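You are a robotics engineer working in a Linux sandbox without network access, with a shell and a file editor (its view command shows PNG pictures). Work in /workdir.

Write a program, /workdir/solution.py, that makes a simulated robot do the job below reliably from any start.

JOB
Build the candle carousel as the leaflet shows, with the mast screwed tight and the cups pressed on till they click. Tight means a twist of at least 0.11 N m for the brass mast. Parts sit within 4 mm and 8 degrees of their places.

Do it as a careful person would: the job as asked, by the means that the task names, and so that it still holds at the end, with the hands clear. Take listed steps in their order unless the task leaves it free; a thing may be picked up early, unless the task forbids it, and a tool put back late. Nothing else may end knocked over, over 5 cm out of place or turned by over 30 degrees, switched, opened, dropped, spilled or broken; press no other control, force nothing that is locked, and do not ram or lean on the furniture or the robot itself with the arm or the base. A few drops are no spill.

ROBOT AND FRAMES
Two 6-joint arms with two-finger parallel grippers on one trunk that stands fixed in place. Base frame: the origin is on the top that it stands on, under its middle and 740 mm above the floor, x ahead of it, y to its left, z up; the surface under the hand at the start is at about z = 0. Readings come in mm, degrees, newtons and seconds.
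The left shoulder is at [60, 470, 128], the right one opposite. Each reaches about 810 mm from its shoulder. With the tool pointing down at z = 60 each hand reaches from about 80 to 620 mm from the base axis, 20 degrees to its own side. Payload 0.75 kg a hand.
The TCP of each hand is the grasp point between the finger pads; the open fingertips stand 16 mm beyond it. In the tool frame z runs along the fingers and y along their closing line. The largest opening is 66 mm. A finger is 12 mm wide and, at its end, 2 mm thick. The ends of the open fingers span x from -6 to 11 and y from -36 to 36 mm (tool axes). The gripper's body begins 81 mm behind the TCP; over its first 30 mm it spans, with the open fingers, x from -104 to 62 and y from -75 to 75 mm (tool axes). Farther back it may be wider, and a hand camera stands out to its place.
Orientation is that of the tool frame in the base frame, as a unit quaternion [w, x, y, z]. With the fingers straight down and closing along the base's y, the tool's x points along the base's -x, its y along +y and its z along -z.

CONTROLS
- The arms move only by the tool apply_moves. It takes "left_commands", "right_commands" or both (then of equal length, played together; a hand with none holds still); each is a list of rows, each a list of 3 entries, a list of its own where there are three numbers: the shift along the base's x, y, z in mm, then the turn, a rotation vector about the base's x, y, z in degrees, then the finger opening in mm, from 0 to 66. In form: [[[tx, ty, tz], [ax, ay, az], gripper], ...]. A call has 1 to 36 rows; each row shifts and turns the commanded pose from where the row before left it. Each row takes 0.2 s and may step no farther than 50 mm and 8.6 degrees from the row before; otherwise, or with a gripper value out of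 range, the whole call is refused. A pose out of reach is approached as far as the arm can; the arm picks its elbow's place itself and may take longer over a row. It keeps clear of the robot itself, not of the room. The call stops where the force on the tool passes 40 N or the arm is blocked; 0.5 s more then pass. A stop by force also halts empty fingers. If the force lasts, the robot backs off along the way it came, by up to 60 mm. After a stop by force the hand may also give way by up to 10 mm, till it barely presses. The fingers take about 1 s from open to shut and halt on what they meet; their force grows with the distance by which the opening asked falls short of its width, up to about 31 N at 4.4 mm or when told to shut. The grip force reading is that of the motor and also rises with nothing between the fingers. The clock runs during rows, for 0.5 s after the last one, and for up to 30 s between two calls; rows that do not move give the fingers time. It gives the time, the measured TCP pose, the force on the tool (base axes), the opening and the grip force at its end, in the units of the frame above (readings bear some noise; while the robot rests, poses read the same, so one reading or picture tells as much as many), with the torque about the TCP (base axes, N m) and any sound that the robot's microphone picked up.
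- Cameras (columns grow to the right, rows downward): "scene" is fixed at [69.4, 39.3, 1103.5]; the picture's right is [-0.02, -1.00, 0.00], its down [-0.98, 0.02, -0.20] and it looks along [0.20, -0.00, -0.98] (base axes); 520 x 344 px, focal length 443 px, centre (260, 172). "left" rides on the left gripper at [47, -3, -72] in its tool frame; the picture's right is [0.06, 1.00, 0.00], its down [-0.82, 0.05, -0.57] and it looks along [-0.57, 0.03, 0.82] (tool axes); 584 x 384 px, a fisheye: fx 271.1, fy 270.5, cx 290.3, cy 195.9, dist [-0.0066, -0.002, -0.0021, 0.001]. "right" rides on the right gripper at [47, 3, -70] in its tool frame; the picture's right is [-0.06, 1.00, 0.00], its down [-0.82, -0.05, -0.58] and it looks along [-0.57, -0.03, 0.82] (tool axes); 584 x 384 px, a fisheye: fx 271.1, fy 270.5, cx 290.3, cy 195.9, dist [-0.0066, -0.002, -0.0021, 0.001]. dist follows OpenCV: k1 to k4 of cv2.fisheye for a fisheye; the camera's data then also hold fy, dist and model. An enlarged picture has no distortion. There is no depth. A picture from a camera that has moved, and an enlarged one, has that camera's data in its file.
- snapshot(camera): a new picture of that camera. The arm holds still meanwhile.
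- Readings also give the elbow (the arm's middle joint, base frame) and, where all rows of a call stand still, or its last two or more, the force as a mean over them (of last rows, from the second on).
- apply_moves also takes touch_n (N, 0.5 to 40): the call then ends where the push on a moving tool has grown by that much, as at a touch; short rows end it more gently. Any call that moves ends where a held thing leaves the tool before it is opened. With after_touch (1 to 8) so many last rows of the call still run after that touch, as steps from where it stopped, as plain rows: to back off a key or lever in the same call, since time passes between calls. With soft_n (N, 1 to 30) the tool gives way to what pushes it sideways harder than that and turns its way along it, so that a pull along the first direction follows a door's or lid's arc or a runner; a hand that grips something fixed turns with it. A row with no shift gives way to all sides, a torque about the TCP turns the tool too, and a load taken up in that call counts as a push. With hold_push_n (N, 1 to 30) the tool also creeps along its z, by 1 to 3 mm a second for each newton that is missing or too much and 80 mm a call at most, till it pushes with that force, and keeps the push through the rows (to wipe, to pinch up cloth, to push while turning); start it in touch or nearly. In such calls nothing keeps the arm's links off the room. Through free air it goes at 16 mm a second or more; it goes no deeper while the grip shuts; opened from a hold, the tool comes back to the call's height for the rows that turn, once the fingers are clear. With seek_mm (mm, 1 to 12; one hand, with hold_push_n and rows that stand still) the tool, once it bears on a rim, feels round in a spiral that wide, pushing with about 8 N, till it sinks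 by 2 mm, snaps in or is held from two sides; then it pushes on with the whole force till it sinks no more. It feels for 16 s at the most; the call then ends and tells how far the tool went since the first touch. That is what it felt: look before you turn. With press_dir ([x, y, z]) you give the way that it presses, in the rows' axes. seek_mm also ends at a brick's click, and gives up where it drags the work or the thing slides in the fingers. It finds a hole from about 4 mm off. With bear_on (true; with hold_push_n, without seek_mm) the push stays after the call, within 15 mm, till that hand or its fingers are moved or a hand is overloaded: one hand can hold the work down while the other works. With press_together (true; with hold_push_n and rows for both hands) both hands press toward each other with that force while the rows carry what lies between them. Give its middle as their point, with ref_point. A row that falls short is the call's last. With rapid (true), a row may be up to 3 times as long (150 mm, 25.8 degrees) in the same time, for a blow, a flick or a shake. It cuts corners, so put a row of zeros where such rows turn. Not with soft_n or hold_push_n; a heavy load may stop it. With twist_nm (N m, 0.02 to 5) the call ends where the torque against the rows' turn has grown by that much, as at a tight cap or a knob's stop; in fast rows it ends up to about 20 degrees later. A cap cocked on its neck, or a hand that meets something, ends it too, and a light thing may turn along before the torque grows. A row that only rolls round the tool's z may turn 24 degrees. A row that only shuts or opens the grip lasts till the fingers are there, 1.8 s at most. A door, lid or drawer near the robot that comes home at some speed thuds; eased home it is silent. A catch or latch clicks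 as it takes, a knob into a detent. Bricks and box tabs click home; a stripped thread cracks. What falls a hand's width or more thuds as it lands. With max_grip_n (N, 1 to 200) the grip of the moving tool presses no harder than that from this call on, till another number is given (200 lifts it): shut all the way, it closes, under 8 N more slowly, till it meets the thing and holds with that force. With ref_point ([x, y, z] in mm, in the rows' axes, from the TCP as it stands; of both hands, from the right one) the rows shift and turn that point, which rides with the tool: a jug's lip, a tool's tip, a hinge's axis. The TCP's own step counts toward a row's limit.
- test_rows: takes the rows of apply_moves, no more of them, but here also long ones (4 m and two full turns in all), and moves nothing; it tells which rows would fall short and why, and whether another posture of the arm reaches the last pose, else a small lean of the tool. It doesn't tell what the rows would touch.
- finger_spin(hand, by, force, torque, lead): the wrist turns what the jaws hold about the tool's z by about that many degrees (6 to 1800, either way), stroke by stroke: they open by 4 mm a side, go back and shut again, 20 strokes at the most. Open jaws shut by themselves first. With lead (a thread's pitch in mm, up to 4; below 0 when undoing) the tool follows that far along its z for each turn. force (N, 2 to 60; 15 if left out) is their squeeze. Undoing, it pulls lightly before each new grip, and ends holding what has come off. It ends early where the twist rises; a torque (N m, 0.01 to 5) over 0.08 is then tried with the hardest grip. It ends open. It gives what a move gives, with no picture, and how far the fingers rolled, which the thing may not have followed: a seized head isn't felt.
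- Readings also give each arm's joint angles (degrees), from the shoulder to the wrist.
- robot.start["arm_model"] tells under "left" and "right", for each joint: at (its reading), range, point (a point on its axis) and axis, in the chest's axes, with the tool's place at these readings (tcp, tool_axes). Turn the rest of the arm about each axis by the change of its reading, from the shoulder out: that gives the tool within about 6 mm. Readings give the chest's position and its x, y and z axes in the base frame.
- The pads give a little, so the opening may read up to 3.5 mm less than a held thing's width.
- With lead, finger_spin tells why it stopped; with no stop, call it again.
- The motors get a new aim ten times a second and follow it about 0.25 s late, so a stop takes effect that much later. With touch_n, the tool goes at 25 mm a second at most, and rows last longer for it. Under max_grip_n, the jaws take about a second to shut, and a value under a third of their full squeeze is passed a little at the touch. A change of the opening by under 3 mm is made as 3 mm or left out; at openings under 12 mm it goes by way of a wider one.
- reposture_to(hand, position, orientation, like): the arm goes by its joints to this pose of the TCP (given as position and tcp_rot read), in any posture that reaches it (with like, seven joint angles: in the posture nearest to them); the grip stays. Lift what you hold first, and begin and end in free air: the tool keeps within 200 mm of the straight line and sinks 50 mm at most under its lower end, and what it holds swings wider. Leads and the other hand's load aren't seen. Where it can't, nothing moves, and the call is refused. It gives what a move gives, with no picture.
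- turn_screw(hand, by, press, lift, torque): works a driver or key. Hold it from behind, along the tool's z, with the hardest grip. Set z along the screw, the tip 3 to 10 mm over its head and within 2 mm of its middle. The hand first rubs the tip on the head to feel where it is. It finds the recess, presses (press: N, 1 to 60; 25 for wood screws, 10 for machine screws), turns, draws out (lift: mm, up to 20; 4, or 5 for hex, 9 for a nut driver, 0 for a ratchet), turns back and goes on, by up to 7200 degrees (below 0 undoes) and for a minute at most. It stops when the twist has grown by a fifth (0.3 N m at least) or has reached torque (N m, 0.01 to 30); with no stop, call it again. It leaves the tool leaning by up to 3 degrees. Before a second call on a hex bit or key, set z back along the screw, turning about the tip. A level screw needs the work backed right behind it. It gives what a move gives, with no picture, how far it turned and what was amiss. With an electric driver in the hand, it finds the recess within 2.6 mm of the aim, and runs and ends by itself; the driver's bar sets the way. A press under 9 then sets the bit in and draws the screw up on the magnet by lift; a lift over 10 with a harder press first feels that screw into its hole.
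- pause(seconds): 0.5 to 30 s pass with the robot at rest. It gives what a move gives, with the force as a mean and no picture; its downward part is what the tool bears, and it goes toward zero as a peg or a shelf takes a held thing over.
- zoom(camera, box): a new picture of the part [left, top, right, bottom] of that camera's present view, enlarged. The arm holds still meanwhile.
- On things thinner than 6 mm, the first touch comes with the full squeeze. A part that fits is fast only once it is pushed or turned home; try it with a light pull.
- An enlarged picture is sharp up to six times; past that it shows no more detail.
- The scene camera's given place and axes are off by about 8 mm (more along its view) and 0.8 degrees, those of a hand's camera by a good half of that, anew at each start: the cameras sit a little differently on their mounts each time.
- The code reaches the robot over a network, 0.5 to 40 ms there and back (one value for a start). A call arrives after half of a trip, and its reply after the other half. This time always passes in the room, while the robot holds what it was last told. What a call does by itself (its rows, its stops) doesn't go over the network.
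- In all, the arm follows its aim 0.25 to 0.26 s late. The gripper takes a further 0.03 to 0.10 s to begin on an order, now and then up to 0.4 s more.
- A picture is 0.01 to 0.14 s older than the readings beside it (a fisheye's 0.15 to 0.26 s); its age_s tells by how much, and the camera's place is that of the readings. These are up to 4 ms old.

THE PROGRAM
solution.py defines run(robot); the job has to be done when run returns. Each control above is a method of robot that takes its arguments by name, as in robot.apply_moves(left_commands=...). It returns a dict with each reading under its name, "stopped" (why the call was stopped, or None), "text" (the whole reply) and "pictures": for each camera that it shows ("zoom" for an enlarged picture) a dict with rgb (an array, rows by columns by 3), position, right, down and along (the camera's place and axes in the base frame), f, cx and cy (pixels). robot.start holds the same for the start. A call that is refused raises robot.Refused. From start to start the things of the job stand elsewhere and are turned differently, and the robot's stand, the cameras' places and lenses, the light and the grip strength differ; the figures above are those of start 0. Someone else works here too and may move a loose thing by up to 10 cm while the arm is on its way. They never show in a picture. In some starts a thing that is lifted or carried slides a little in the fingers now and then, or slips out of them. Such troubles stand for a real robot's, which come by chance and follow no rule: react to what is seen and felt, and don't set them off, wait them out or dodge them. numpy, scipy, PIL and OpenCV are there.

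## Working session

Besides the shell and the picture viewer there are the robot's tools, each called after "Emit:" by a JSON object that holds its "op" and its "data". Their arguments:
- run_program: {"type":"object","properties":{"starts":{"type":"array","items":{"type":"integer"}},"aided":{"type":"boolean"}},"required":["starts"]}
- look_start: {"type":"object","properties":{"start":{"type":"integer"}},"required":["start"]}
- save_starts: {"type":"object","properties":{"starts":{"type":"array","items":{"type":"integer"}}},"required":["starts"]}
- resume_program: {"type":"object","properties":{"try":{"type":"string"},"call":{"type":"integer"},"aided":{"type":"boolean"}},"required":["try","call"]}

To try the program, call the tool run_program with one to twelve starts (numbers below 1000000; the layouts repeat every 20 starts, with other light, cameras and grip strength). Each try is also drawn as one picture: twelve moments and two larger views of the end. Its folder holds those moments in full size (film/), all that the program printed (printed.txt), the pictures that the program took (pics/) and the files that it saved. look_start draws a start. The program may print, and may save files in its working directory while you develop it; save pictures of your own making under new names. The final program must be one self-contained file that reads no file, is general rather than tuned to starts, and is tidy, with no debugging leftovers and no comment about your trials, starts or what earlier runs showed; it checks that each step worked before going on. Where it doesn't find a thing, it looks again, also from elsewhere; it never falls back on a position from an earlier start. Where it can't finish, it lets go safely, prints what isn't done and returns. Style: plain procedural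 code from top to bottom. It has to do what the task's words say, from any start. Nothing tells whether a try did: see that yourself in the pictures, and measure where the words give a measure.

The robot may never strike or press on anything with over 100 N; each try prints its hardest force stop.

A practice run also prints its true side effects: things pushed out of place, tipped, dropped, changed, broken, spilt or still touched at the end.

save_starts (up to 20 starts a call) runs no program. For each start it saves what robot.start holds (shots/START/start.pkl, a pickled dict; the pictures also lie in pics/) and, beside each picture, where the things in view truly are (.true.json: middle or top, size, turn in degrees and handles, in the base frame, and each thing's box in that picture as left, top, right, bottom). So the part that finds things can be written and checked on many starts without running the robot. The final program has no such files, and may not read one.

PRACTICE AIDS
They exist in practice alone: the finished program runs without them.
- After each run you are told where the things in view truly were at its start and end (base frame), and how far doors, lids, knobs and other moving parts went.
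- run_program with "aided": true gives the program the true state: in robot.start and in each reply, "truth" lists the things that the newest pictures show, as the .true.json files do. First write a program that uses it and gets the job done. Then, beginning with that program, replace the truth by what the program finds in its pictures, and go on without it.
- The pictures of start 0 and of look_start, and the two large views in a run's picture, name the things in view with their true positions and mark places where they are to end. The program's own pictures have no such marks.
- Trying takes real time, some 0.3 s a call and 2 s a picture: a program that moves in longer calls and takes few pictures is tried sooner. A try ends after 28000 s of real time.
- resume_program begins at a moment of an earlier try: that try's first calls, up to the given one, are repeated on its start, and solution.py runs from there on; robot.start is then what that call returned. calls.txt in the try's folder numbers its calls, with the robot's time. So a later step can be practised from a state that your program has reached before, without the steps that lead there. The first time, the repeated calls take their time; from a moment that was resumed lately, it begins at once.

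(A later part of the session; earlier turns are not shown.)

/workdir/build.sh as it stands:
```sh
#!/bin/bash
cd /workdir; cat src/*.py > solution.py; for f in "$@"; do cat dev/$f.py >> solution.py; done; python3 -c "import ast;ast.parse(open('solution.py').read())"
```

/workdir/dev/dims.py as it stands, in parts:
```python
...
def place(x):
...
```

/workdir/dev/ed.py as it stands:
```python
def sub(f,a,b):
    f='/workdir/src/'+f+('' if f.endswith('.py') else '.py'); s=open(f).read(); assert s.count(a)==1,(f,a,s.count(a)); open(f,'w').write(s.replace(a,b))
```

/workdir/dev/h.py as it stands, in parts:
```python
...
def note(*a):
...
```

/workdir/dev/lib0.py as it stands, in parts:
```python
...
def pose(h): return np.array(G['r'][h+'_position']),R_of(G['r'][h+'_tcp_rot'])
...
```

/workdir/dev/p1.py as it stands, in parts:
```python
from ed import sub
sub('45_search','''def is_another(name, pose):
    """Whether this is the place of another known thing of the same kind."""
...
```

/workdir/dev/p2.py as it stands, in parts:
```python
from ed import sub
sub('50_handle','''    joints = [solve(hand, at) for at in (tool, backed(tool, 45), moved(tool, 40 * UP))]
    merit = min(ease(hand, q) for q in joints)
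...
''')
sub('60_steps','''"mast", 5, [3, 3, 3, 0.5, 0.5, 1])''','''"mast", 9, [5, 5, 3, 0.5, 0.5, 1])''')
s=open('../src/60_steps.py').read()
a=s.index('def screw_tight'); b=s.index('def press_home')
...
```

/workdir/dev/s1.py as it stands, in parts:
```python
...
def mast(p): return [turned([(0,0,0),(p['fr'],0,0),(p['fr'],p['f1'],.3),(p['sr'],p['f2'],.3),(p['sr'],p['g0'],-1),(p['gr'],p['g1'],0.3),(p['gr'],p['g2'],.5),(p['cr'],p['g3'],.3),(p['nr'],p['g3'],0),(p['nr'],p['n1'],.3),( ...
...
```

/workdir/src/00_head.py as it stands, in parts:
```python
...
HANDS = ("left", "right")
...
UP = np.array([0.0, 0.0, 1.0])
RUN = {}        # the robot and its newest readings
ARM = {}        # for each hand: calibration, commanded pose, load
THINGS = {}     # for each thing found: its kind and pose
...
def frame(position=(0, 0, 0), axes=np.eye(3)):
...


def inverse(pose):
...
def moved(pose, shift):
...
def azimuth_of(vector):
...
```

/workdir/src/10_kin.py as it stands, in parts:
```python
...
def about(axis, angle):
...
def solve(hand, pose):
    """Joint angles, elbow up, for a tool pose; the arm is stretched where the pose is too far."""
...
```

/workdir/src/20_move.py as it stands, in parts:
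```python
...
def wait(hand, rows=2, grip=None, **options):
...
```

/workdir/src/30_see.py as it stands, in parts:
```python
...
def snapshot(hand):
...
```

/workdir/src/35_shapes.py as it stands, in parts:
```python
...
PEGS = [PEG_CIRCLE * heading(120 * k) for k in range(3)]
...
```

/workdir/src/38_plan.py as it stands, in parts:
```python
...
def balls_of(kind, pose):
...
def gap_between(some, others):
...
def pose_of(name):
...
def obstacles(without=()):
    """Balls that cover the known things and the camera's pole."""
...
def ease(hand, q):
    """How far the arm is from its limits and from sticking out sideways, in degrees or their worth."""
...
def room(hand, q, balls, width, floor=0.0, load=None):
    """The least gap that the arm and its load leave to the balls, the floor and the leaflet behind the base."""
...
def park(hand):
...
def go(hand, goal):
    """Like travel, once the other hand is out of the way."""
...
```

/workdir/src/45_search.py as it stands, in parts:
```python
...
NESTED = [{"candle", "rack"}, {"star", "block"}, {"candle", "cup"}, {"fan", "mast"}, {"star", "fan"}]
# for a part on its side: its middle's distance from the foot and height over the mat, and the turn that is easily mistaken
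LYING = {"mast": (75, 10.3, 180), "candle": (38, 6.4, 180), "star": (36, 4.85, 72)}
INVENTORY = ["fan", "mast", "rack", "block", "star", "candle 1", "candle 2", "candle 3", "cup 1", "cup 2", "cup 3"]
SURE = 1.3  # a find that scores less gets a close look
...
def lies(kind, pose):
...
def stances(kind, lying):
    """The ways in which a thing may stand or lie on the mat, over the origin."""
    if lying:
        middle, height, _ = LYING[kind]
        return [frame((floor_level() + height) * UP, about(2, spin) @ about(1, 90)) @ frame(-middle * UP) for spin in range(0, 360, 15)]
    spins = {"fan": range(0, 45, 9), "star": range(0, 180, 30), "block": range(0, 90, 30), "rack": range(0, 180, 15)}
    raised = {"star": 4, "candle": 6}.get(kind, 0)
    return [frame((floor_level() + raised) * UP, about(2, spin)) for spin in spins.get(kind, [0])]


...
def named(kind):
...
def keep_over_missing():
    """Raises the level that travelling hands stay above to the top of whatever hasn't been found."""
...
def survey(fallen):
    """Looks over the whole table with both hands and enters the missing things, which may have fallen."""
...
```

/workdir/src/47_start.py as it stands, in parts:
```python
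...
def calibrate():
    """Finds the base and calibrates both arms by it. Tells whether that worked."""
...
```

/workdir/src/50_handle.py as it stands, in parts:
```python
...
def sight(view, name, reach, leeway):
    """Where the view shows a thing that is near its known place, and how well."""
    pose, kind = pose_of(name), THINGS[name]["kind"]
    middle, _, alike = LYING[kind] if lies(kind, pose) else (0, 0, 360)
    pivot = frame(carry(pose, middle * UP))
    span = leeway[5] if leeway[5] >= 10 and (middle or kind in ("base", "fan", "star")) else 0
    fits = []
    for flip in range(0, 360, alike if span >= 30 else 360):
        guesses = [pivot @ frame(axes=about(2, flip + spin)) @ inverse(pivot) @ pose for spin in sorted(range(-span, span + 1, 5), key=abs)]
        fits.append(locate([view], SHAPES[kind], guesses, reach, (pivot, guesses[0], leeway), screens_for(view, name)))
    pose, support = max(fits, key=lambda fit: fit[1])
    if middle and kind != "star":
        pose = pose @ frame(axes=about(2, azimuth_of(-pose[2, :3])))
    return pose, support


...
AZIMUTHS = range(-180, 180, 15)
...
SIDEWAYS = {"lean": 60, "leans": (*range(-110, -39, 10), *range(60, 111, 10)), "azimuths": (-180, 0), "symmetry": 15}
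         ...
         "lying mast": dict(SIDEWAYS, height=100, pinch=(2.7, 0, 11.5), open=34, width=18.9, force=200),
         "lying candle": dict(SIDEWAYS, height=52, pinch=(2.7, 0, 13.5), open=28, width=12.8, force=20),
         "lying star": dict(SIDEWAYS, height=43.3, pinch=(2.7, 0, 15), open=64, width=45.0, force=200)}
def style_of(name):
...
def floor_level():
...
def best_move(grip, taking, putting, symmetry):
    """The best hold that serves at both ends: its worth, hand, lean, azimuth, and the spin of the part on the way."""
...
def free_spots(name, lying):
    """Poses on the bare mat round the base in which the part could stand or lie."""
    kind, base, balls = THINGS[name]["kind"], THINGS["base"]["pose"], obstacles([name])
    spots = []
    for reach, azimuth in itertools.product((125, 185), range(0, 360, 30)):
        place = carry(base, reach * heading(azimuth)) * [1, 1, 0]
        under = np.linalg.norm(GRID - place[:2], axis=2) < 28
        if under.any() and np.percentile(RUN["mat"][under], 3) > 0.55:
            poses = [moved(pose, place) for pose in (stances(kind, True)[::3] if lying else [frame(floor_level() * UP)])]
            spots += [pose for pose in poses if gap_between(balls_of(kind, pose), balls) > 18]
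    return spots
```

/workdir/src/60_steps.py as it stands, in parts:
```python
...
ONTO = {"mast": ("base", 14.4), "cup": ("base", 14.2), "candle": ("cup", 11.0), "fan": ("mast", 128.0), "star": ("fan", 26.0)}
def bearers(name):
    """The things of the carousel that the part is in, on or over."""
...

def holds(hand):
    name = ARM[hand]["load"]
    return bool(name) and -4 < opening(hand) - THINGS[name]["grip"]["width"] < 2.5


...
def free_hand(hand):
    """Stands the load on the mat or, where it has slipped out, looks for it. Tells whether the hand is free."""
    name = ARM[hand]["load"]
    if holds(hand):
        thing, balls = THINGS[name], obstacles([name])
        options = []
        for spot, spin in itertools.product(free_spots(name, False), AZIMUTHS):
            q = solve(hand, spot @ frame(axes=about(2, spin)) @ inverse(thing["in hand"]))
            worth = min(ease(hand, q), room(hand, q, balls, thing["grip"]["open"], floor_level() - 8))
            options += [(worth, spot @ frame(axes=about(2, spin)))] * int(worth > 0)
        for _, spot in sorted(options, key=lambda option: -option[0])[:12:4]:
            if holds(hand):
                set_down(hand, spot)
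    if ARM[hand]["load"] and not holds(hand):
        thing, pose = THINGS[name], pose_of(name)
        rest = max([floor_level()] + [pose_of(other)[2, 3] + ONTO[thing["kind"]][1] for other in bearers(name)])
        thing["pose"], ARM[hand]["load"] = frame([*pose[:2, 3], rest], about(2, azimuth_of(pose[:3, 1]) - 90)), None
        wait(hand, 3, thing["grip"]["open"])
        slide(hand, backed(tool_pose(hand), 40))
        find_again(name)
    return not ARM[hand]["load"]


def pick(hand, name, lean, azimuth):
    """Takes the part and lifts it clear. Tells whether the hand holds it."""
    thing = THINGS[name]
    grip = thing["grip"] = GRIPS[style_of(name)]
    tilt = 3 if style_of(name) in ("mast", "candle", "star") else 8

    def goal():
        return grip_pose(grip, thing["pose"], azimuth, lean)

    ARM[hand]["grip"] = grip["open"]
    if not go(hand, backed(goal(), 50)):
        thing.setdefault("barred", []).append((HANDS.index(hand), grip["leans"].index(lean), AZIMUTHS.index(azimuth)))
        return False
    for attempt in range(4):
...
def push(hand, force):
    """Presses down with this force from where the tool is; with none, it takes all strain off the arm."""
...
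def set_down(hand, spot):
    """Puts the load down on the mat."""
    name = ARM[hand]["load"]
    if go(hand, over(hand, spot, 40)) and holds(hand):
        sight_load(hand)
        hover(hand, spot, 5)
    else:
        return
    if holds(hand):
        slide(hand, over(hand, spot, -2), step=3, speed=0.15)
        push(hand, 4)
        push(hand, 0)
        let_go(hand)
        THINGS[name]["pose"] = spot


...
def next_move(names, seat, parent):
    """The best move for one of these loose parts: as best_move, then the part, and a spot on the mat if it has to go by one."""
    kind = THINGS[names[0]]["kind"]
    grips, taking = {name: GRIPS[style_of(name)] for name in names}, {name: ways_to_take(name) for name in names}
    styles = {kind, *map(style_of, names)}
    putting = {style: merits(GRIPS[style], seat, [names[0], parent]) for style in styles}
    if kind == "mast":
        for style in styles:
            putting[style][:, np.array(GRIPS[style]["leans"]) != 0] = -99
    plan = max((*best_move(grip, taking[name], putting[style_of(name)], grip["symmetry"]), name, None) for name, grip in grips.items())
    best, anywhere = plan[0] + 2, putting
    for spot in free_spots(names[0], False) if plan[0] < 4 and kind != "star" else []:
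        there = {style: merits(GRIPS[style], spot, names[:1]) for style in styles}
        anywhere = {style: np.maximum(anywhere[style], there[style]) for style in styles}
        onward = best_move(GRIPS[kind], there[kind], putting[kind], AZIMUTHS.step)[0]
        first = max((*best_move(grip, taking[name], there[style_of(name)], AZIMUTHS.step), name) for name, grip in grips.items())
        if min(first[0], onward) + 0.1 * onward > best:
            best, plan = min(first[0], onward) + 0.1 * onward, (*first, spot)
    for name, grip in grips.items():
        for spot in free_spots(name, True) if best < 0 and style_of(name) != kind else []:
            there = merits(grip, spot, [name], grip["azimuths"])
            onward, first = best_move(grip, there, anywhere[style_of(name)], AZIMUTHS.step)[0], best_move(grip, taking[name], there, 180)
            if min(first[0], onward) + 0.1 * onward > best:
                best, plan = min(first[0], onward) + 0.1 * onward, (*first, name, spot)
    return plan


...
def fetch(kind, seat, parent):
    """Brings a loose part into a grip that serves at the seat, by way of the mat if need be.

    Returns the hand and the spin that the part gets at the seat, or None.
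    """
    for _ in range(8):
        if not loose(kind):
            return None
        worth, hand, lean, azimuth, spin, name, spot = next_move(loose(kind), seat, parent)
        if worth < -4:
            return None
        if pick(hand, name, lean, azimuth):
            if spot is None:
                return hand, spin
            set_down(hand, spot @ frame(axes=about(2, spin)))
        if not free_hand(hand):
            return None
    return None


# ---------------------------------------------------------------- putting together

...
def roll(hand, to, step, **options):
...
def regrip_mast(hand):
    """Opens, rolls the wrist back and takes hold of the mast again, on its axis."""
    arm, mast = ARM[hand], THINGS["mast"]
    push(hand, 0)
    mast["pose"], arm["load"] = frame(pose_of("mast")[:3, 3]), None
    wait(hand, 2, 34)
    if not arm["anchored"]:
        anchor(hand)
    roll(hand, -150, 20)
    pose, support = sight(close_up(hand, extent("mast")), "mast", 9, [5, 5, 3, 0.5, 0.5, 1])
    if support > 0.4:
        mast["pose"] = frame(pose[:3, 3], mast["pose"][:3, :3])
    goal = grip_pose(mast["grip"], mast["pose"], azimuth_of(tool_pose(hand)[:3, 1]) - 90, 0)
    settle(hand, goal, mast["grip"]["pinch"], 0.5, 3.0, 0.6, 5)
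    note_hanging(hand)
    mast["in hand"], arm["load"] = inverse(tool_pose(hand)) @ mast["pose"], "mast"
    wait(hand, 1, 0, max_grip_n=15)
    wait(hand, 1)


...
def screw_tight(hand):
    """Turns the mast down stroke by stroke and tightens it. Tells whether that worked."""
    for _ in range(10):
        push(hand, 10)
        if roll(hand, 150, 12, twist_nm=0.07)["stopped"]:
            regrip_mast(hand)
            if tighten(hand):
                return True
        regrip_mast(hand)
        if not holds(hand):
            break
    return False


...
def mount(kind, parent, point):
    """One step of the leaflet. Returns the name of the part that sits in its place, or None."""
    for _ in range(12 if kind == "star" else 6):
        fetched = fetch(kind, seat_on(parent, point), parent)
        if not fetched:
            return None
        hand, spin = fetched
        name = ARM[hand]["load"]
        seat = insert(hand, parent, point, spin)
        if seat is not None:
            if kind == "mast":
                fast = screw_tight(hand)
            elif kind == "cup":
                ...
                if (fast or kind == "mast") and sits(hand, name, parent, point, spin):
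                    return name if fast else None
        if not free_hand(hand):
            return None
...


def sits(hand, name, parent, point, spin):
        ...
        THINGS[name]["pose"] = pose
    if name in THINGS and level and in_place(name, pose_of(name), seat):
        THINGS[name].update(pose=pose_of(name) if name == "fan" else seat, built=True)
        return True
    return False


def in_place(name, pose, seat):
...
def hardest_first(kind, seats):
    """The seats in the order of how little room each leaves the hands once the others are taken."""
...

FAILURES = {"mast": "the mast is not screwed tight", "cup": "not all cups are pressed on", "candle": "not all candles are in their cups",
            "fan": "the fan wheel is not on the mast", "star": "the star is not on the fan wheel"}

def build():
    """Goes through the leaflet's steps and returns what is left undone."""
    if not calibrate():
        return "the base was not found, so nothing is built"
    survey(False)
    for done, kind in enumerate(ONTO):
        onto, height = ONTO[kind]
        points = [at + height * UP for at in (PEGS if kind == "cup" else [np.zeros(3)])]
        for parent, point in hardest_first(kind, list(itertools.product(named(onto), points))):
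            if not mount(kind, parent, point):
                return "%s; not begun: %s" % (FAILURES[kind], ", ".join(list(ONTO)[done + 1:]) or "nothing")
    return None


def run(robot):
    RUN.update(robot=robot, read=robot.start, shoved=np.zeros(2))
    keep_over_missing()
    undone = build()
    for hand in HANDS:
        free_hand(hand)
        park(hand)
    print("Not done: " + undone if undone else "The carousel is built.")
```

View /workdir/runs/038_start42/film.png

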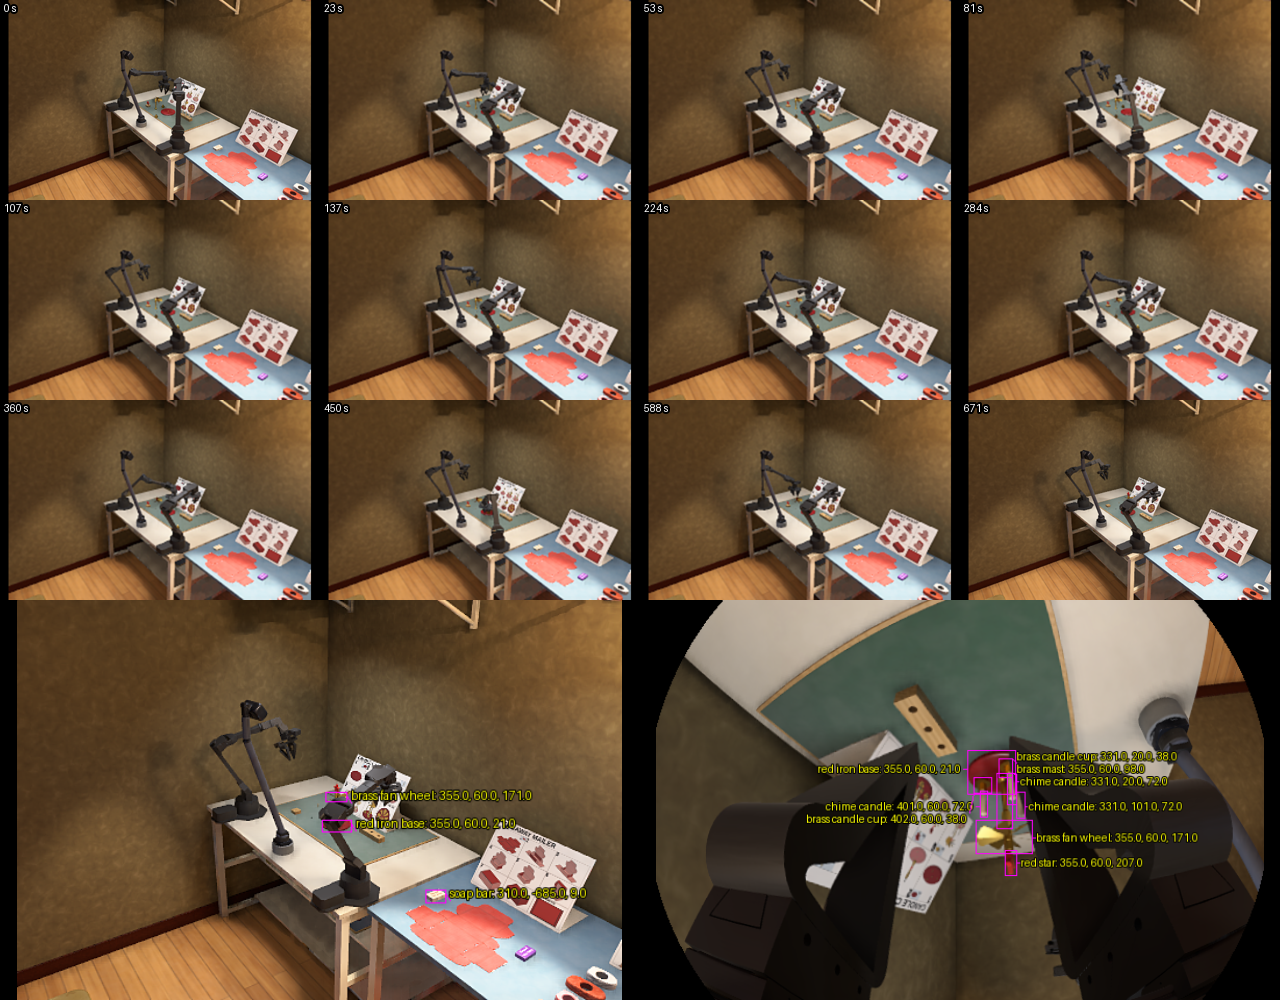

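```bash
cd /workdir; awk '/> screw_tight/{f=1} f{print} /< screw_tight/{exit}' runs/038_start43/log.txt | cut -c1-170 | tail -22; for f in runs/038*/log.txt; do awk '/> screw_tight/{f=1} f{print} /< screw_tight/{exit}' $f | grep "roll j5 -1[0-4]" | awk '{printf "%s ",$6} END{print ""}'; done; for f in runs/038*/log.txt; do awk '/> screw_tight/{f=1} f{print} /< screw_tight/{exit}' $f | grep "sight #" | sed 's/.*d\[/[/; s/\].*/]/' | tr -s ' ' | tr '\n' ' '; echo; done
```

```text
 174       roll j5 150 twist 0.065 open 18.5 tcp [355.7  10.6 123.7] [355, 10, 21] y-90 t0 z9 [355, 10, 100] y77 t0 z25
 175       push F0 at [ 1.1  3.2 -3.5] tilt [-0.6 -2. ] [-6.7, 10.1, 0.2]
 177       roll j5 -150 twist 0.001 open 34.3 tcp [355.8  10.2 120.3] [355, 10, 21] y-90 t0 z9 [355, 10, 100] y77 t0 z25
 178       sight #50 mast 0.86 d[-0.6 -3.2  4.9] tilt 0.3 at [356.2  11.   24.7]  [355, 10, 100] y77 t0 z25
 186       push F10 at [1.7 1.1 1.2] tilt [-0.5 -0.2] [1.2, -1.9, 10.7]
 187       roll j5 150 twist 0.035 open 18.5 tcp [355.6  10.7 119.8] [355, 10, 21] y-90 t0 z9 [355, 10, 99] y149 t0 z24
 188       push F0 at [ 1.8  4.5 -5.4] tilt [-1.  -2.3] [4.4, -6.1, 5.3]
 190       roll j5 -150 twist 0.016 open 34.6 tcp [355.8  12.5 114.6] [355, 10, 21] y-90 t0 z9 [355, 10, 99] y148 t0 z24
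 191       sight #51 mast 0.91 d[-1.5 -3.1  5.8] tilt 0.4 at [356.   12.3  23.8]  [355, 10, 99] y148 t0 z24
 199       push F10 at [-0.4  0.4 -4.5] tilt [0.2 0.3] [5.0, -9.4, 13.3]
 200     !! apply_moves ['stopped in row 22 (left hand): the torque grew by the amount asked; the commanded pose is now the measured one']
 200       roll j5 105 twist -0.062 open 15.8 tcp [358.   11.6 112.7] [354, 10, 21] y-91 t0 z9 [354, 10, 98] y-75 t0 z23
 201       push F0 at [  2.5   6.4 -11.4] tilt [-0.3 -3.6] [8.1, -13.2, 7.7]
 204       roll j5 -150 twist 0.006 open 33.6 tcp [357.3  12.  109.2] [354, 10, 21] y-91 t0 z9 [354, 10, 98] y-75 t0 z23
 205       sight #52 mast 0.88 d[-3.6 -6.6 11.2] tilt 0.4 at [354.6  10.8  23.3]  [354, 10, 98] y-75 t0 z23
 214       push F10 at [-0.9 -0.2  2.3] tilt [-0.6 -0.1] [1.9, -4.2, 7.3]
 215       roll j5 -147 twist 0.154 open 18.2 tcp [354.6  10.2 124.6] [354, 10, 21] y-91 t0 z9 [354, 10, 98] y-77 t0 z23
 216       roll j5 -144 twist 0.177 open 18.2 tcp [354.7  10.2 124.6] [354, 10, 21] y-91 t0 z9 [354, 10, 98] y-79 t0 z23
 217       roll j5 -141 twist 0.176 open 18.2 tcp [354.6  10.1 124.5] [354, 10, 21] y-91 t0 z9 [354, 10, 98] y-81 t0 z23
 218       roll j5 -138 twist 0.216 open 18.2 tcp [354.6  10.1 124.4] [354, 10, 21] y-91 t0 z9 [354, 10, 98] y-83 t0 z23
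 219       roll j5 -135 twist 0.220 open 18.2 tcp [354.6  10.1 124.3] [354, 10, 21] y-91 t0 z9 [354, 10, 98] y-85 t0 z23
 219   < screw_tight True
0.227 0.206 
0.159 0.180 0.169 0.198 0.237 
0.178 0.189 0.164 0.167 0.209 0.208 
0.154 0.177 0.176 0.216 0.220 
0.171 0.189 0.269 
0.173 0.153 0.200 0.195 
0.192 0.197 
0.147 0.163 0.170 0.196 0.220 
0.144 0.154 0.178 0.218 0.218 
0.179 0.150 0.167 0.178 0.248 0.237 
[0.6 1.8 0.4] [ 0.5 4.3 -0.4] [0.5 2.7 1. ] [1.5 0.7 0.5] [-1.4 2.5 -0.2] 
[ 2. -0.9 0.1] [0.9 1.1 0.7] [1.8 1.5 0.7] [2.6 0.5 2.3] [4.4 0.5 1.7] 
[2.5 0.8 0. ] [-0.3 -2.2 -0.4] [ 0.3 -0.1 1.1] [ 0.7 -1. 0.3] [-0.1 -0.1 1.1] [ 1. -3. 0.9] 
[ 2.8 -0.9 -0.4] [-2. -0.4 1.3] [ 1.2 -1.9 1.7] [-0.6 -3.2 4.9] [-1.5 -3.1 5.8] [-3.6 -6.6 11.2] 
[ 1.8 -0.8 0.1] [-0.3 -2.2 -0.1] [-1.2 -4.9 0.9] [-0.9 -2. 0.6] [-0.4 -3.5 0.9] [ 0.7 -5.6 0.7] 
[-1.3 0.4 1.2] [-0.5 -1.5 -0.5] [-0.9 -1. 2.4] [-1.2 -1.4 1.1] [-1.3 -1.9 -0.2] [-1.6 -4.2 1. ] 
[ 0.9 -0.1 0. ] [-0.7 -0.3 -2.7] [-0.9 1.8 1.3] [-0.4 -0.2 -0.1] [-0.7 1.5 1.6] [-0.8 -0.8 0. ] 
[2.2 2. 0.3] [-1. -3.2 0.9] [-1.1 -2.5 0.2] [ 1.3 -4. 1.3] [-2.7 -1.5 -1.6] [ 2.5 -6. -0.1] 
[0.2 0.9 0.4] [ 1.2 -0.3 -0.9] [-1. 1. 1.2] [-0.6 0.6 -1.4] [ 1.3 -0.7 1.6] [-0.7 -2.9 0.2] 
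[ 1. 0.4 -0.2] [-1.9 -2.4 1.3] [-3. -1.9 -0.9] [-0.4 -1.3 0. ] [-0.4 -1.7 2.6] [-0.3 -4.6 0.5] 
```

```bash
cd /workdir; for f in 033_start22 036_start9 029_start9; do grep -B4 -A8 "left the tool" runs/$f/log.txt | grep -v LOST | cut -c1-150 | head -12; echo; done; grep -h "EXP drop cup" runs/03[567]*/log.txt | cut -c1-170
```

```text
 174     > pick (left fan 20 -15)
 177         sight #45 fan 0.81 d[-0.1  0.7  1.6] tilt 0.1 at [429.  374.2  10.4]  [430, 372, 29] y83 t0 z9
 185         sight #46 fan 0.81 d[ 0.   0.1 -0.1] tilt 0.2 at [429.  374.3  10.3]  [430, 372, 29] y83 t0 z9
 188         sight_load #47 0.76 d[-0.5 -0.6 -0.1] turn 1.2 tilt 0.7 open 16.9  [431, 370, 29] y83 t1 z8
 189       !! apply_moves ['stopped in row 5 (left hand): the held thing left the tool; the commanded pose is now the measured one']
 189     < pick False
 189     > free_hand (left)
 191       > find_again (fan)
 191         > inspect (fan 25 (20 20 8 12 12 30) 2)
 195             sight #48 fan 0.81 d[-0.5 -0.6  1.6] tilt 0.1 at [428.  372.8  10.2]  [429, 371, 29] y86 t0 z9
 195         < inspect ([428.  372.8  10.2  -0.1  -0.   -4.2] 0.81)
 195       < find_again None

 730       sight #194 fan 0.00 d[0. 0. 0.] tilt 0.4 at [306.3  14.6 153. ]  [305, 11, 171] y-45 t0 z151
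 730     > find_carousel (right)
 735         sight_base right ([306.4  14.    9.1  -0.1  -0.   -0. ] 0.99)
 735     < find_carousel None
 737     !! apply_moves ['heard: thud', 'stopped in row 11 (left hand): the held thing left the tool; the commanded pose is now the measured one']
 737       travel FAILED left [297.4  19.7 267.8  25.1  88.4 -21.6]
 737   < insert None
 737   > free_hand (left)
 739     > find_again (star)
 739       > confirm (star)
 739         > inspect (star 22 (20 20 8 12 12 30) 2)

 203         sight_load #49 0.81 d[-0.  0. -0.] turn 0.1 tilt 0.2 open 17.8  [199, -276, 70] y-7 t0 z55
 203     < pick True
 203   < fetch (right 30)
 203   > insert (right base [-23.5  40.8  14.2] 30)
 204     !! apply_moves ['stopped in row 7 (right hand): the held thing left the tool; the commanded pose is now the measured one']
 204       travel FAILED right [278.8  53.9  89.4   0.1 139.9  -0.5]
 204   < insert None
 204 < mount None
 207 end: real 372 clock 314.0

 364     EXP drop cup 3 [ 389.2 -306.6  154.2] [([402.0, -40.0, 38.0], 0), ([351.0, -316.0, 24.0], 118), ([331.0, 1.0, 38.0], 0)]
 320     EXP drop cup 1 [ 256.  -186.7   65.9] [([398.0, 57.0, 38.0], 0), ([330.0, 101.0, 38.0], 0), ([255.0, -184.0, 24.0], 0)]
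 377     EXP drop cup 3 [ 386.  -308.3  152.3] [([400.0, -39.0, 38.0], 0), ([385.0, -309.0, 24.0], 0), ([329.0, 0.0, 38.0], 0)]
 302     EXP drop cup 2 [ 174.4 -206.1   57.9] [([300.0, -194.0, 24.0], 0), ([172.0, -206.0, 24.0], 0), ([185.0, -45.0, 24.0], 0)]
 368     EXP drop cup 2 [ 292.8 -109.6  197.8] [([402.0, -40.0, 38.0], 0), ([429.0, -357.0, 24.0], 0), ([292.0, -110.0, 24.0], 0)]
 304     EXP drop cup 1 [206.  -46.6  65.5] [([300.0, -194.0, 24.0], 0), ([160.0, -222.0, 24.0], 0), ([200.0, -48.0, 24.0], 0)]
```

```bash
cd /workdir; cp -r src src_bak_038; cd dev; cat > p3.py <<'EOF'
from ed import sub
sub('45_search','''# for a part on its side: its middle's distance from the foot and height over the mat, and the turn that is easily mistaken
LYING = {"mast": (75, 10.3, 180), "candle": (38, 6.4, 180), "star": (36, 4.85, 72)}
''','''# for a part on its side: its middle's distance from the foot and height over the mat, its tilt, and the turn that is easily mistaken
LYING = {"mast": (75, 10.3, 90, 180), "cup": (15, 14.8, 118, 360), "candle": (38, 6.4, 90, 180), "star": (36, 4.85, 90, 72)}
''')
sub('45_search','''        middle, height, _ = LYING[kind]
        return [frame((floor_level() + height) * UP, about(2, spin) @ about(1, 90))''','''        middle, height, tilt, _ = LYING[kind]
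        return [frame((floor_level() + height) * UP, about(2, spin) @ about(1, tilt))''')
sub('50_handle','''    middle, _, alike = LYING[kind] if lies(kind, pose) else (0, 0, 360)''','''    middle, _, _, alike = LYING[kind] if lies(kind, pose) else (0, 0, 0, 360)''')
sub('50_handle','''         "lying candle":''','''         "lying cup": dict(SIDEWAYS, height=21, pinch=(2.7, 0, 12), open=40, width=19.0, force=200, leans=(-80, -70, 70, 80)),
         "lying candle":''')
sub('50_handle','''    """Poses on the bare mat round the base in which the part could stand or lie."""
    kind, base, balls = THINGS[name]["kind"], THINGS["base"]["pose"], obstacles([name])
    spots = []
''','''    """Poses on the bare mat round the base in which the part could stand, or be left by a hand that took it lying."""
    kind, base, balls = THINGS[name]["kind"], THINGS["base"]["pose"], obstacles([name])
    rests, spots = [frame(floor_level() * UP)], []
    if lying:
        tipped = [frame((floor_level() + 8) * UP, about(2, spin) @ about(1, 30)) for spin in range(0, 360, 45)]
        rests = tipped if kind == "cup" else stances(kind, True)[::3]
''')
sub('50_handle','''            poses = [moved(pose, place) for pose in (stances(kind, True)[::3] if lying else [frame(floor_level() * UP)])]
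            spots += [pose for pose in poses if gap_between(balls_of(kind, pose), balls) > 18]
''','''            spots += [moved(rest, place) for rest in rests if gap_between(balls_of(kind, moved(rest, place)), balls) > 18]
''')
sub('60_steps','''            onward, first = best_move(grip, there, anywhere[style_of(name)], AZIMUTHS.step)[0], best_move(grip, taking[name], there, 180)
''','''            onward = best_move(grip, there, anywhere[style_of(name)], AZIMUTHS.step)[0] if lies(kind, spot) else 10
            first = best_move(grip, taking[name], there, 180)
''')
sub('60_steps','''def holds(hand):''','''def upright(pose, level):
    return frame([*pose[:2, 3], level], about(2, azimuth_of(pose[:3, 1]) - 90))


def holds(hand):''')
sub('60_steps','''        thing, pose = THINGS[name], pose_of(name)
        rest = max([floor_level()] + [pose_of(other)[2, 3] + ONTO[thing["kind"]][1] for other in bearers(name)])
        thing["pose"], ARM[hand]["load"] = frame([*pose[:2, 3], rest], about(2, azimuth_of(pose[:3, 1]) - 90)), None
''','''        thing = THINGS[name]
        rest = max([floor_level()] + [pose_of(other)[2, 3] + ONTO[thing["kind"]][1] for other in bearers(name)])
        thing["pose"], ARM[hand]["load"] = upright(pose_of(name), rest), None
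''')
sub('60_steps','''    """Puts the load down on the mat."""''','''    """Puts the load down on the mat; a cup that is left tipped drops onto its foot."""''')
sub('60_steps','''        THINGS[name]["pose"] = spot
''','''        THINGS[name]["pose"] = spot if lies(THINGS[name]["kind"], spot) else upright(spot, floor_level())
''')
sub('60_steps','''    mast["pose"], arm["load"] = frame(pose_of("mast")[:3, 3]), None
''','''    mast["pose"], arm["load"] = frame([*pose_of("mast")[:2, 3], floor_level() + ONTO["mast"][1] + 2]), None
''')
sub('60_steps','''    for _ in range(10):
        push(hand, 10)
        if roll(''','''    for stroke in range(10):
        push(hand, 7 if stroke else 10)
        if roll(''')
sub('60_steps','''                    return name if fast else None
''','''                    THINGS[name]["built"] = fast
                    return fast
''')
sub('60_steps','''    """One step of the leaflet. Returns the name of the part that sits in its place, or None."""''','''    """One step of the leaflet. Tells whether the part is fast in its place."""''')
sub('60_steps','''        if not fetched:
            return None
        hand, spin = fetched''','''        if not fetched:
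            break
        hand, spin = fetched''')
sub('60_steps','''        if not free_hand(hand):
            return None
    return None


def sits''','''        if not free_hand(hand):
            break
    return False


def sits''')
sub('60_steps','''    if name in THINGS and level and in_place(name, pose_of(name), seat):
        THINGS[name].update(pose=pose_of(name) if name == "fan" else seat, built=True)
        return True
    return False
''','''    if name not in THINGS or not level or not in_place(name, pose_of(name), seat):
        return False
    if name != "fan":
        THINGS[name]["pose"] = seat
    return True
''')
s=open('../src/60_steps.py').read()
a=s.index('FAILURES = ')
s=s[:a]+'''def build():
    """Goes through the leaflet's steps till one of them fails."""
    if not calibrate():
        print("The base was not found.")
        return
    survey(False)
    for kind, (onto, height) in ONTO.items():
        points = [at + height * UP for at in (PEGS if kind == "cup" else [np.zeros(3)])]
        for parent, point in hardest_first(kind, list(itertools.product(named(onto), points))):
            if not mount(kind, parent, point):
                return


def run(robot):
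    RUN.update(robot=robot, read=robot.start, shoved=np.zeros(2))
    keep_over_missing()
    try:
        build()
    except robot.Refused as refusal:
        print("A call was refused:", refusal)
    for hand in HANDS:
        free_hand(hand)
        park(hand)
    undone = [name for name in INVENTORY if name.split()[0] in ONTO and not THINGS.get(name, {}).get("built")]
    print("Not done. These parts are not fast in their places: " + ", ".join(undone) if undone else "The carousel is built.")
'''
open('../src/60_steps.py','w').write(s)
EOF
python3 p3.py
cat > e11.py <<'EOF'


# ---- dev: topple one cup on the way, skip the mast, stop after the cups
_insert3=insert
def insert(hand,parent,point,spin):
    name=ARM[hand]['load']
    if 'cup' in name and RUN.get('top',0)<2 and not RUN.get('skip'):
        RUN['top']=RUN.get('top',0)+1; RUN['skip']=1
        rs=np.random.default_rng(int(abs(RUN['robot'].start['pictures']['scene']['position'][0])*10)+RUN['top'])
        opts=[moved(s,45*UP)@frame(axes=about(2,a)@about(1,85)@about(2,b))@inverse(THINGS[name]['in hand']) for s in free_spots(name,False) for a in range(0,360,45) for b in range(0,360,90)]
        opts=[o for o in opts if ease(hand,solve(hand,o))>5 and room(hand,solve(hand,o),obstacles([name]),40,20)>20]
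        for i in rs.permutation(len(opts))[:5]:
            if go(hand,opts[i]):
                wait(hand,8,40); wait(hand,5,0); T=RUN['robot'].snapshot(camera='scene').get('truth') or []
                note('EXP drop',name,pose_of(name)[:3,3],[(t['centre'],t['tilt']) for t in T if 'cup' in t['name']])
                return None
    r=_insert3(hand,parent,point,spin)
    if 'cup' in name: RUN['skip']=0
    return r
_mount3=mount
def mount(kind,*a): return True if kind=='mast' else kind=='cup' and _mount3(kind,*a)
EOF
cd ..; ./build.sh h e11
```

```text
(no output)
```

Emit:
{"op": "run_program", "data": {"starts": [2,9,13,16], "aided": true}}

```text
start 2: the program ran to its end; ended at 438 s after 313 calls; force stops 0; side effects: none; picture: runs/039_start2/film.png
truly, at the start (base frame, mm): chime candle middle [425.0, -90.0, 53.0], turned -90.0 degrees; chime candle middle [425.0, -140.0, 53.0], turned -90.0 degrees; chime candle middle [425.0, -190.0, 53.0], turned -90.0 degrees; brass fan wheel middle [430.0, 372.0, 29.0], turned 83.0 degrees; red star middle [265.0, 300.0, 43.0], turned -90.0 degrees; brass mast middle [295.0, 195.0, 84.0], turned -90.0 degrees; brass candle cup middle [383.0, 188.0, 24.0], turned 155.0 degrees; brass candle cup middle [195.0, 40.0, 24.0], turned -4.0 degrees; brass candle cup middle [234.0, -254.0, 24.0], turned 171.0 degrees; red iron base middle [355.0, 60.0, 21.0], turned -90.0 degrees; green work board middle [445.0, 60.0, 18.0], turned -90.0 degrees; leaflet middle [599.0, 60.0, 142.0], turned -90.0 degrees
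truly, at the end (base frame, mm): chime candle middle [425.0, -90.0, 53.0], turned -90.0 degrees; chime candle middle [425.0, -140.0, 53.0], turned -90.0 degrees; chime candle middle [425.0, -190.0, 53.0], turned -90.0 degrees; brass fan wheel middle [430.0, 372.0, 29.0], turned 83.0 degrees; red star middle [265.0, 300.0, 43.0], turned -90.0 degrees; brass mast middle [295.0, 195.0, 84.0], turned -90.0 degrees; brass candle cup middle [331.0, 19.0, 38.0], turned -153.0 degrees; brass candle cup middle [402.0, 60.0, 38.0], turned -6.0 degrees; brass candle cup middle [331.0, 101.0, 38.0], turned 144.0 degrees; red iron base middle [355.0, 60.0, 21.0], turned -90.0 degrees; soap bar middle [310.0, -685.0, 9.0], turned -2.0 degrees
truly, parts that move: red mailer left inner wall turns from 90 (shut) to 0 (open) degrees: 0 at the start, 0 to 0 on the way, 0 at the end; red mailer left outer wall turns from 90 (shut) to 0 (open) degrees: -0 at the start, -0 to -0 on the way, -0 at the end
Not done. These parts are not fast in their places: fan, mast, star, candle 1, candle 2, candle 3

start 9: the program ran to its end; ended at 332 s after 238 calls; force stops 0; side effects: none; picture: runs/039_start9/film.png
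truly, at the start (base frame, mm): chime candle middle [375.0, -140.0, 53.0], turned -90.0 degrees; chime candle middle [375.0, -190.0, 53.0], turned -90.0 degrees; chime candle middle [375.0, -240.0, 53.0], turned -90.0 degrees; brass fan wheel middle [357.0, 294.0, 29.0], turned -20.0 degrees; red star middle [215.0, 250.0, 43.0], turned -90.0 degrees; brass mast middle [245.0, 145.0, 84.0], turned -90.0 degrees; brass candle cup middle [328.0, -216.0, 24.0], turned 93.0 degrees; brass candle cup middle [199.0, -276.0, 24.0], turned -7.0 degrees; brass candle cup middle [286.0, -101.0, 24.0], turned 7.0 degrees; red iron base middle [305.0, 10.0, 21.0], turned -90.0 degrees; green work board middle [395.0, 10.0, 18.0], turned -90.0 degrees; leaflet middle [549.0, 10.0, 142.0], turned -90.0 degrees
truly, at the end (base frame, mm): chime candle middle [375.0, -140.0, 53.0], turned -90.0 degrees; chime candle middle [375.0, -190.0, 53.0], turned -90.0 degrees; chime candle middle [375.0, -240.0, 53.0], turned -90.0 degrees; brass fan wheel middle [357.0, 294.0, 29.0], turned -20.0 degrees; red star middle [215.0, 250.0, 43.0], turned -90.0 degrees; brass mast middle [245.0, 145.0, 84.0], turned -90.0 degrees; brass candle cup middle [281.0, -31.0, 38.0], turned 110.0 degrees; brass candle cup middle [281.0, 51.0, 38.0], turned -22.0 degrees; brass candle cup middle [352.0, 10.0, 38.0], turned 15.0 degrees
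truly, parts that move: red mailer left inner wall turns from 90 (shut) to 0 (open) degrees: 0 at the start, 0 to 0 on the way, 0 at the end
Not done. These parts are not fast in their places: fan, mast, star, candle 1, candle 2, candle 3

start 13: the program ran to its end; ended at 357 s after 260 calls; force stops 0; side effects: none; picture: runs/039_start13/film.png
truly, at the start (base frame, mm): chime candle middle [375.0, -140.0, 53.0], turned -90.0 degrees; chime candle middle [375.0, -190.0, 53.0], turned -90.0 degrees; chime candle middle [375.0, -240.0, 53.0], turned -90.0 degrees; brass fan wheel middle [305.0, 324.0, 29.0], turned 2.0 degrees; red star middle [215.0, 250.0, 43.0], turned -90.0 degrees; brass mast middle [245.0, 145.0, 84.0], turned -90.0 degrees; brass candle cup middle [148.0, -274.0, 24.0], turned 144.0 degrees; brass candle cup middle [213.0, -333.0, 24.0], turned 84.0 degrees; brass candle cup middle [209.0, -200.0, 24.0], turned -117.0 degrees; red iron base middle [305.0, 10.0, 21.0], turned -90.0 degrees; green work board middle [395.0, 10.0, 18.0], turned -90.0 degrees; leaflet middle [549.0, 10.0, 142.0], turned -90.0 degrees
truly, at the end (base frame, mm): chime candle middle [375.0, -140.0, 53.0], turned -90.0 degrees; chime candle middle [375.0, -190.0, 53.0], turned -90.0 degrees; chime candle middle [375.0, -240.0, 53.0], turned -90.0 degrees; brass fan wheel middle [305.0, 324.0, 29.0], turned 2.0 degrees; red star middle [215.0, 250.0, 43.0], turned -90.0 degrees; brass mast middle [245.0, 145.0, 84.0], turned -90.0 degrees; brass candle cup middle [281.0, -31.0, 38.0], turned 114.0 degrees; brass candle cup middle [281.0, 51.0, 38.0], turned 81.0 degrees; brass candle cup middle [352.0, 10.0, 38.0], turned -111.0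 degrees
truly, parts that move: red mailer left inner wall turns from 90 (shut) to 0 (open) degrees: 0 at the start, 0 to 0 on the way, 0 at the end
Not done. These parts are not fast in their places: fan, mast, star, candle 1, candle 2, candle 3

start 16: the program ran to its end; ended at 424 s after 299 calls; force stops 0; side effects: none; picture: runs/039_start16/film.png
truly, at the start (base frame, mm): chime candle middle [375.0, -140.0, 53.0], turned -90.0 degrees; chime candle middle [375.0, -190.0, 53.0], turned -90.0 degrees; chime candle middle [375.0, -240.0, 53.0], turned -90.0 degrees; brass fan wheel middle [317.0, 344.0, 29.0], turned 4.0 degrees; red star middle [215.0, 250.0, 43.0], turned -90.0 degrees; brass mast middle [245.0, 145.0, 84.0], turned -90.0 degrees; brass candle cup middle [143.0, -241.0, 24.0], turned -170.0 degrees; brass candle cup middle [347.0, 127.0, 24.0], turned 36.0 degrees; brass candle cup middle [183.0, 1.0, 24.0], turned -140.0 degrees; red iron base middle [305.0, 10.0, 21.0], turned -90.0 degrees; green work board middle [395.0, 10.0, 18.0], turned -90.0 degrees; leaflet middle [549.0, 10.0, 142.0], turned -90.0 degrees
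truly, at the end (base frame, mm): chime candle middle [375.0, -140.0, 53.0], turned -90.0 degrees; chime candle middle [375.0, -190.0, 53.0], turned -90.0 degrees; chime candle middle [375.0, -240.0, 53.0], turned -90.0 degrees; brass fan wheel middle [317.0, 344.0, 29.0], turned 4.0 degrees; red star middle [215.0, 250.0, 43.0], turned -90.0 degrees; brass mast middle [245.0, 145.0, 84.0], turned -90.0 degrees; brass candle cup middle [281.0, 51.0, 38.0], turned 161.0 degrees; brass candle cup middle [352.0, 10.0, 38.0], turned 37.0 degrees; brass candle cup middle [281.0, -31.0, 38.0], turned -143.0 degrees
truly, parts that move: red mailer left inner wall turns from 90 (shut) to 0 (open) degrees: 0 at the start, 0 to 0 on the way, 0 at the end
Not done. These parts are not fast in their places: fan, mast, star, candle 1, candle 2, candle 3
```

```bash
cd /workdir; for s in 2 9 13 16; do echo == $s; grep "EXP\|< confirm\|> pick\|< pick\|set_down (\|!!\|FAILED\|search cup True" runs/039_start$s/log.txt | cut -c1-190 | tail -n +2; done
```

```text
== 2
 104     > pick (left cup 3 30 -90)
 116         < confirm False
 153             search cup True 1.17@[321. 270.  26.] 1.15@[ 245. -254.   30.] 0.82@[298. 183.  27.] [316, 261, 24] y149 t0 z9
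 160           < confirm False
 166           < confirm True
 166     < pick False
 166     > pick (left cup 1 30 -120)
 179     < pick True
 201     !! apply_moves ['heard: snap']
 207     > pick (right cup 2 30 105)
 221     < pick True
 253     !! apply_moves ['heard: snap']
 259     > pick (left cup 3 30 -180)
 273     < pick True
 305     !! apply_moves ['heard: snap']
== 9
 112   < confirm True
 112     > pick (left cup 2 30 -90)
 128     < pick True
 150     !! apply_moves ['heard: snap']
 156     > pick (right cup 1 30 135)
 170     < pick True
 188     !! apply_moves ['heard: snap']
 194     > pick (right cup 3 50 0)
 207     < pick True
 230     !! apply_moves ['heard: snap']
== 13
 104     > pick (right cup 2 30 105)
 118       !! apply_moves ['stopped in row 5 (right hand): the held thing left the tool; the commanded pose is now the measured one']
 118     < pick False
 128         < confirm True
 128     > pick (right cup 2 30 0)
 141     < pick True
 157     !! apply_moves ['heard: snap']
 163     > pick (right cup 3 30 135)
 176     < pick True
 177     !! apply_moves ['stopped in row 5 (right hand): the held thing left the tool; the commanded pose is now the measured one']
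 177       travel FAILED right [ 286.2   42.8   89.1 -139.2   80.4   37.7]
 186       < confirm True
 186     > pick (right cup 3 30 135)
 200     < pick True
 216     !! apply_moves ['heard: snap']
 222     > pick (right cup 1 30 165)
 235     < pick True
 252     !! apply_moves ['heard: snap']
== 16
 105     > pick (right cup 3 30 105)
 117         < confirm False
 154             search cup True 1.32@[227. 100.  29.] 1.31@[231.  94.  34.] 1.18@[342. 126.  24.] [214, 94, 24] y-144 t0 z9
 160           < confirm True
 160     < pick False
 160     > pick (left cup 2 30 -90)
 178     < pick True
 214     !! apply_moves ['heard: snap']
 220     > pick (right cup 1 30 150)
 234     < pick True
 251     !! apply_moves ['heard: snap']
 257     > pick (left cup 3 40 0)
 275     < pick True
 291     !! apply_moves ['heard: snap']
```

```bash
cd /workdir; sed -i 's/moved(s,45\*UP)@frame(axes=about(2,a)@about(1,85)@about(2,b))/moved(s,50*UP)@frame(axes=about(2,a)@about(1,75)@about(2,b))/; s/for b in range(0,360,90)/for b in range(0,360,30)/; s/,40,20)>20\]/,40,10)>10]; note("EXP opts",len(opts))/' dev/e11.py; ./build.sh h e11
```

```text
(no output)
```

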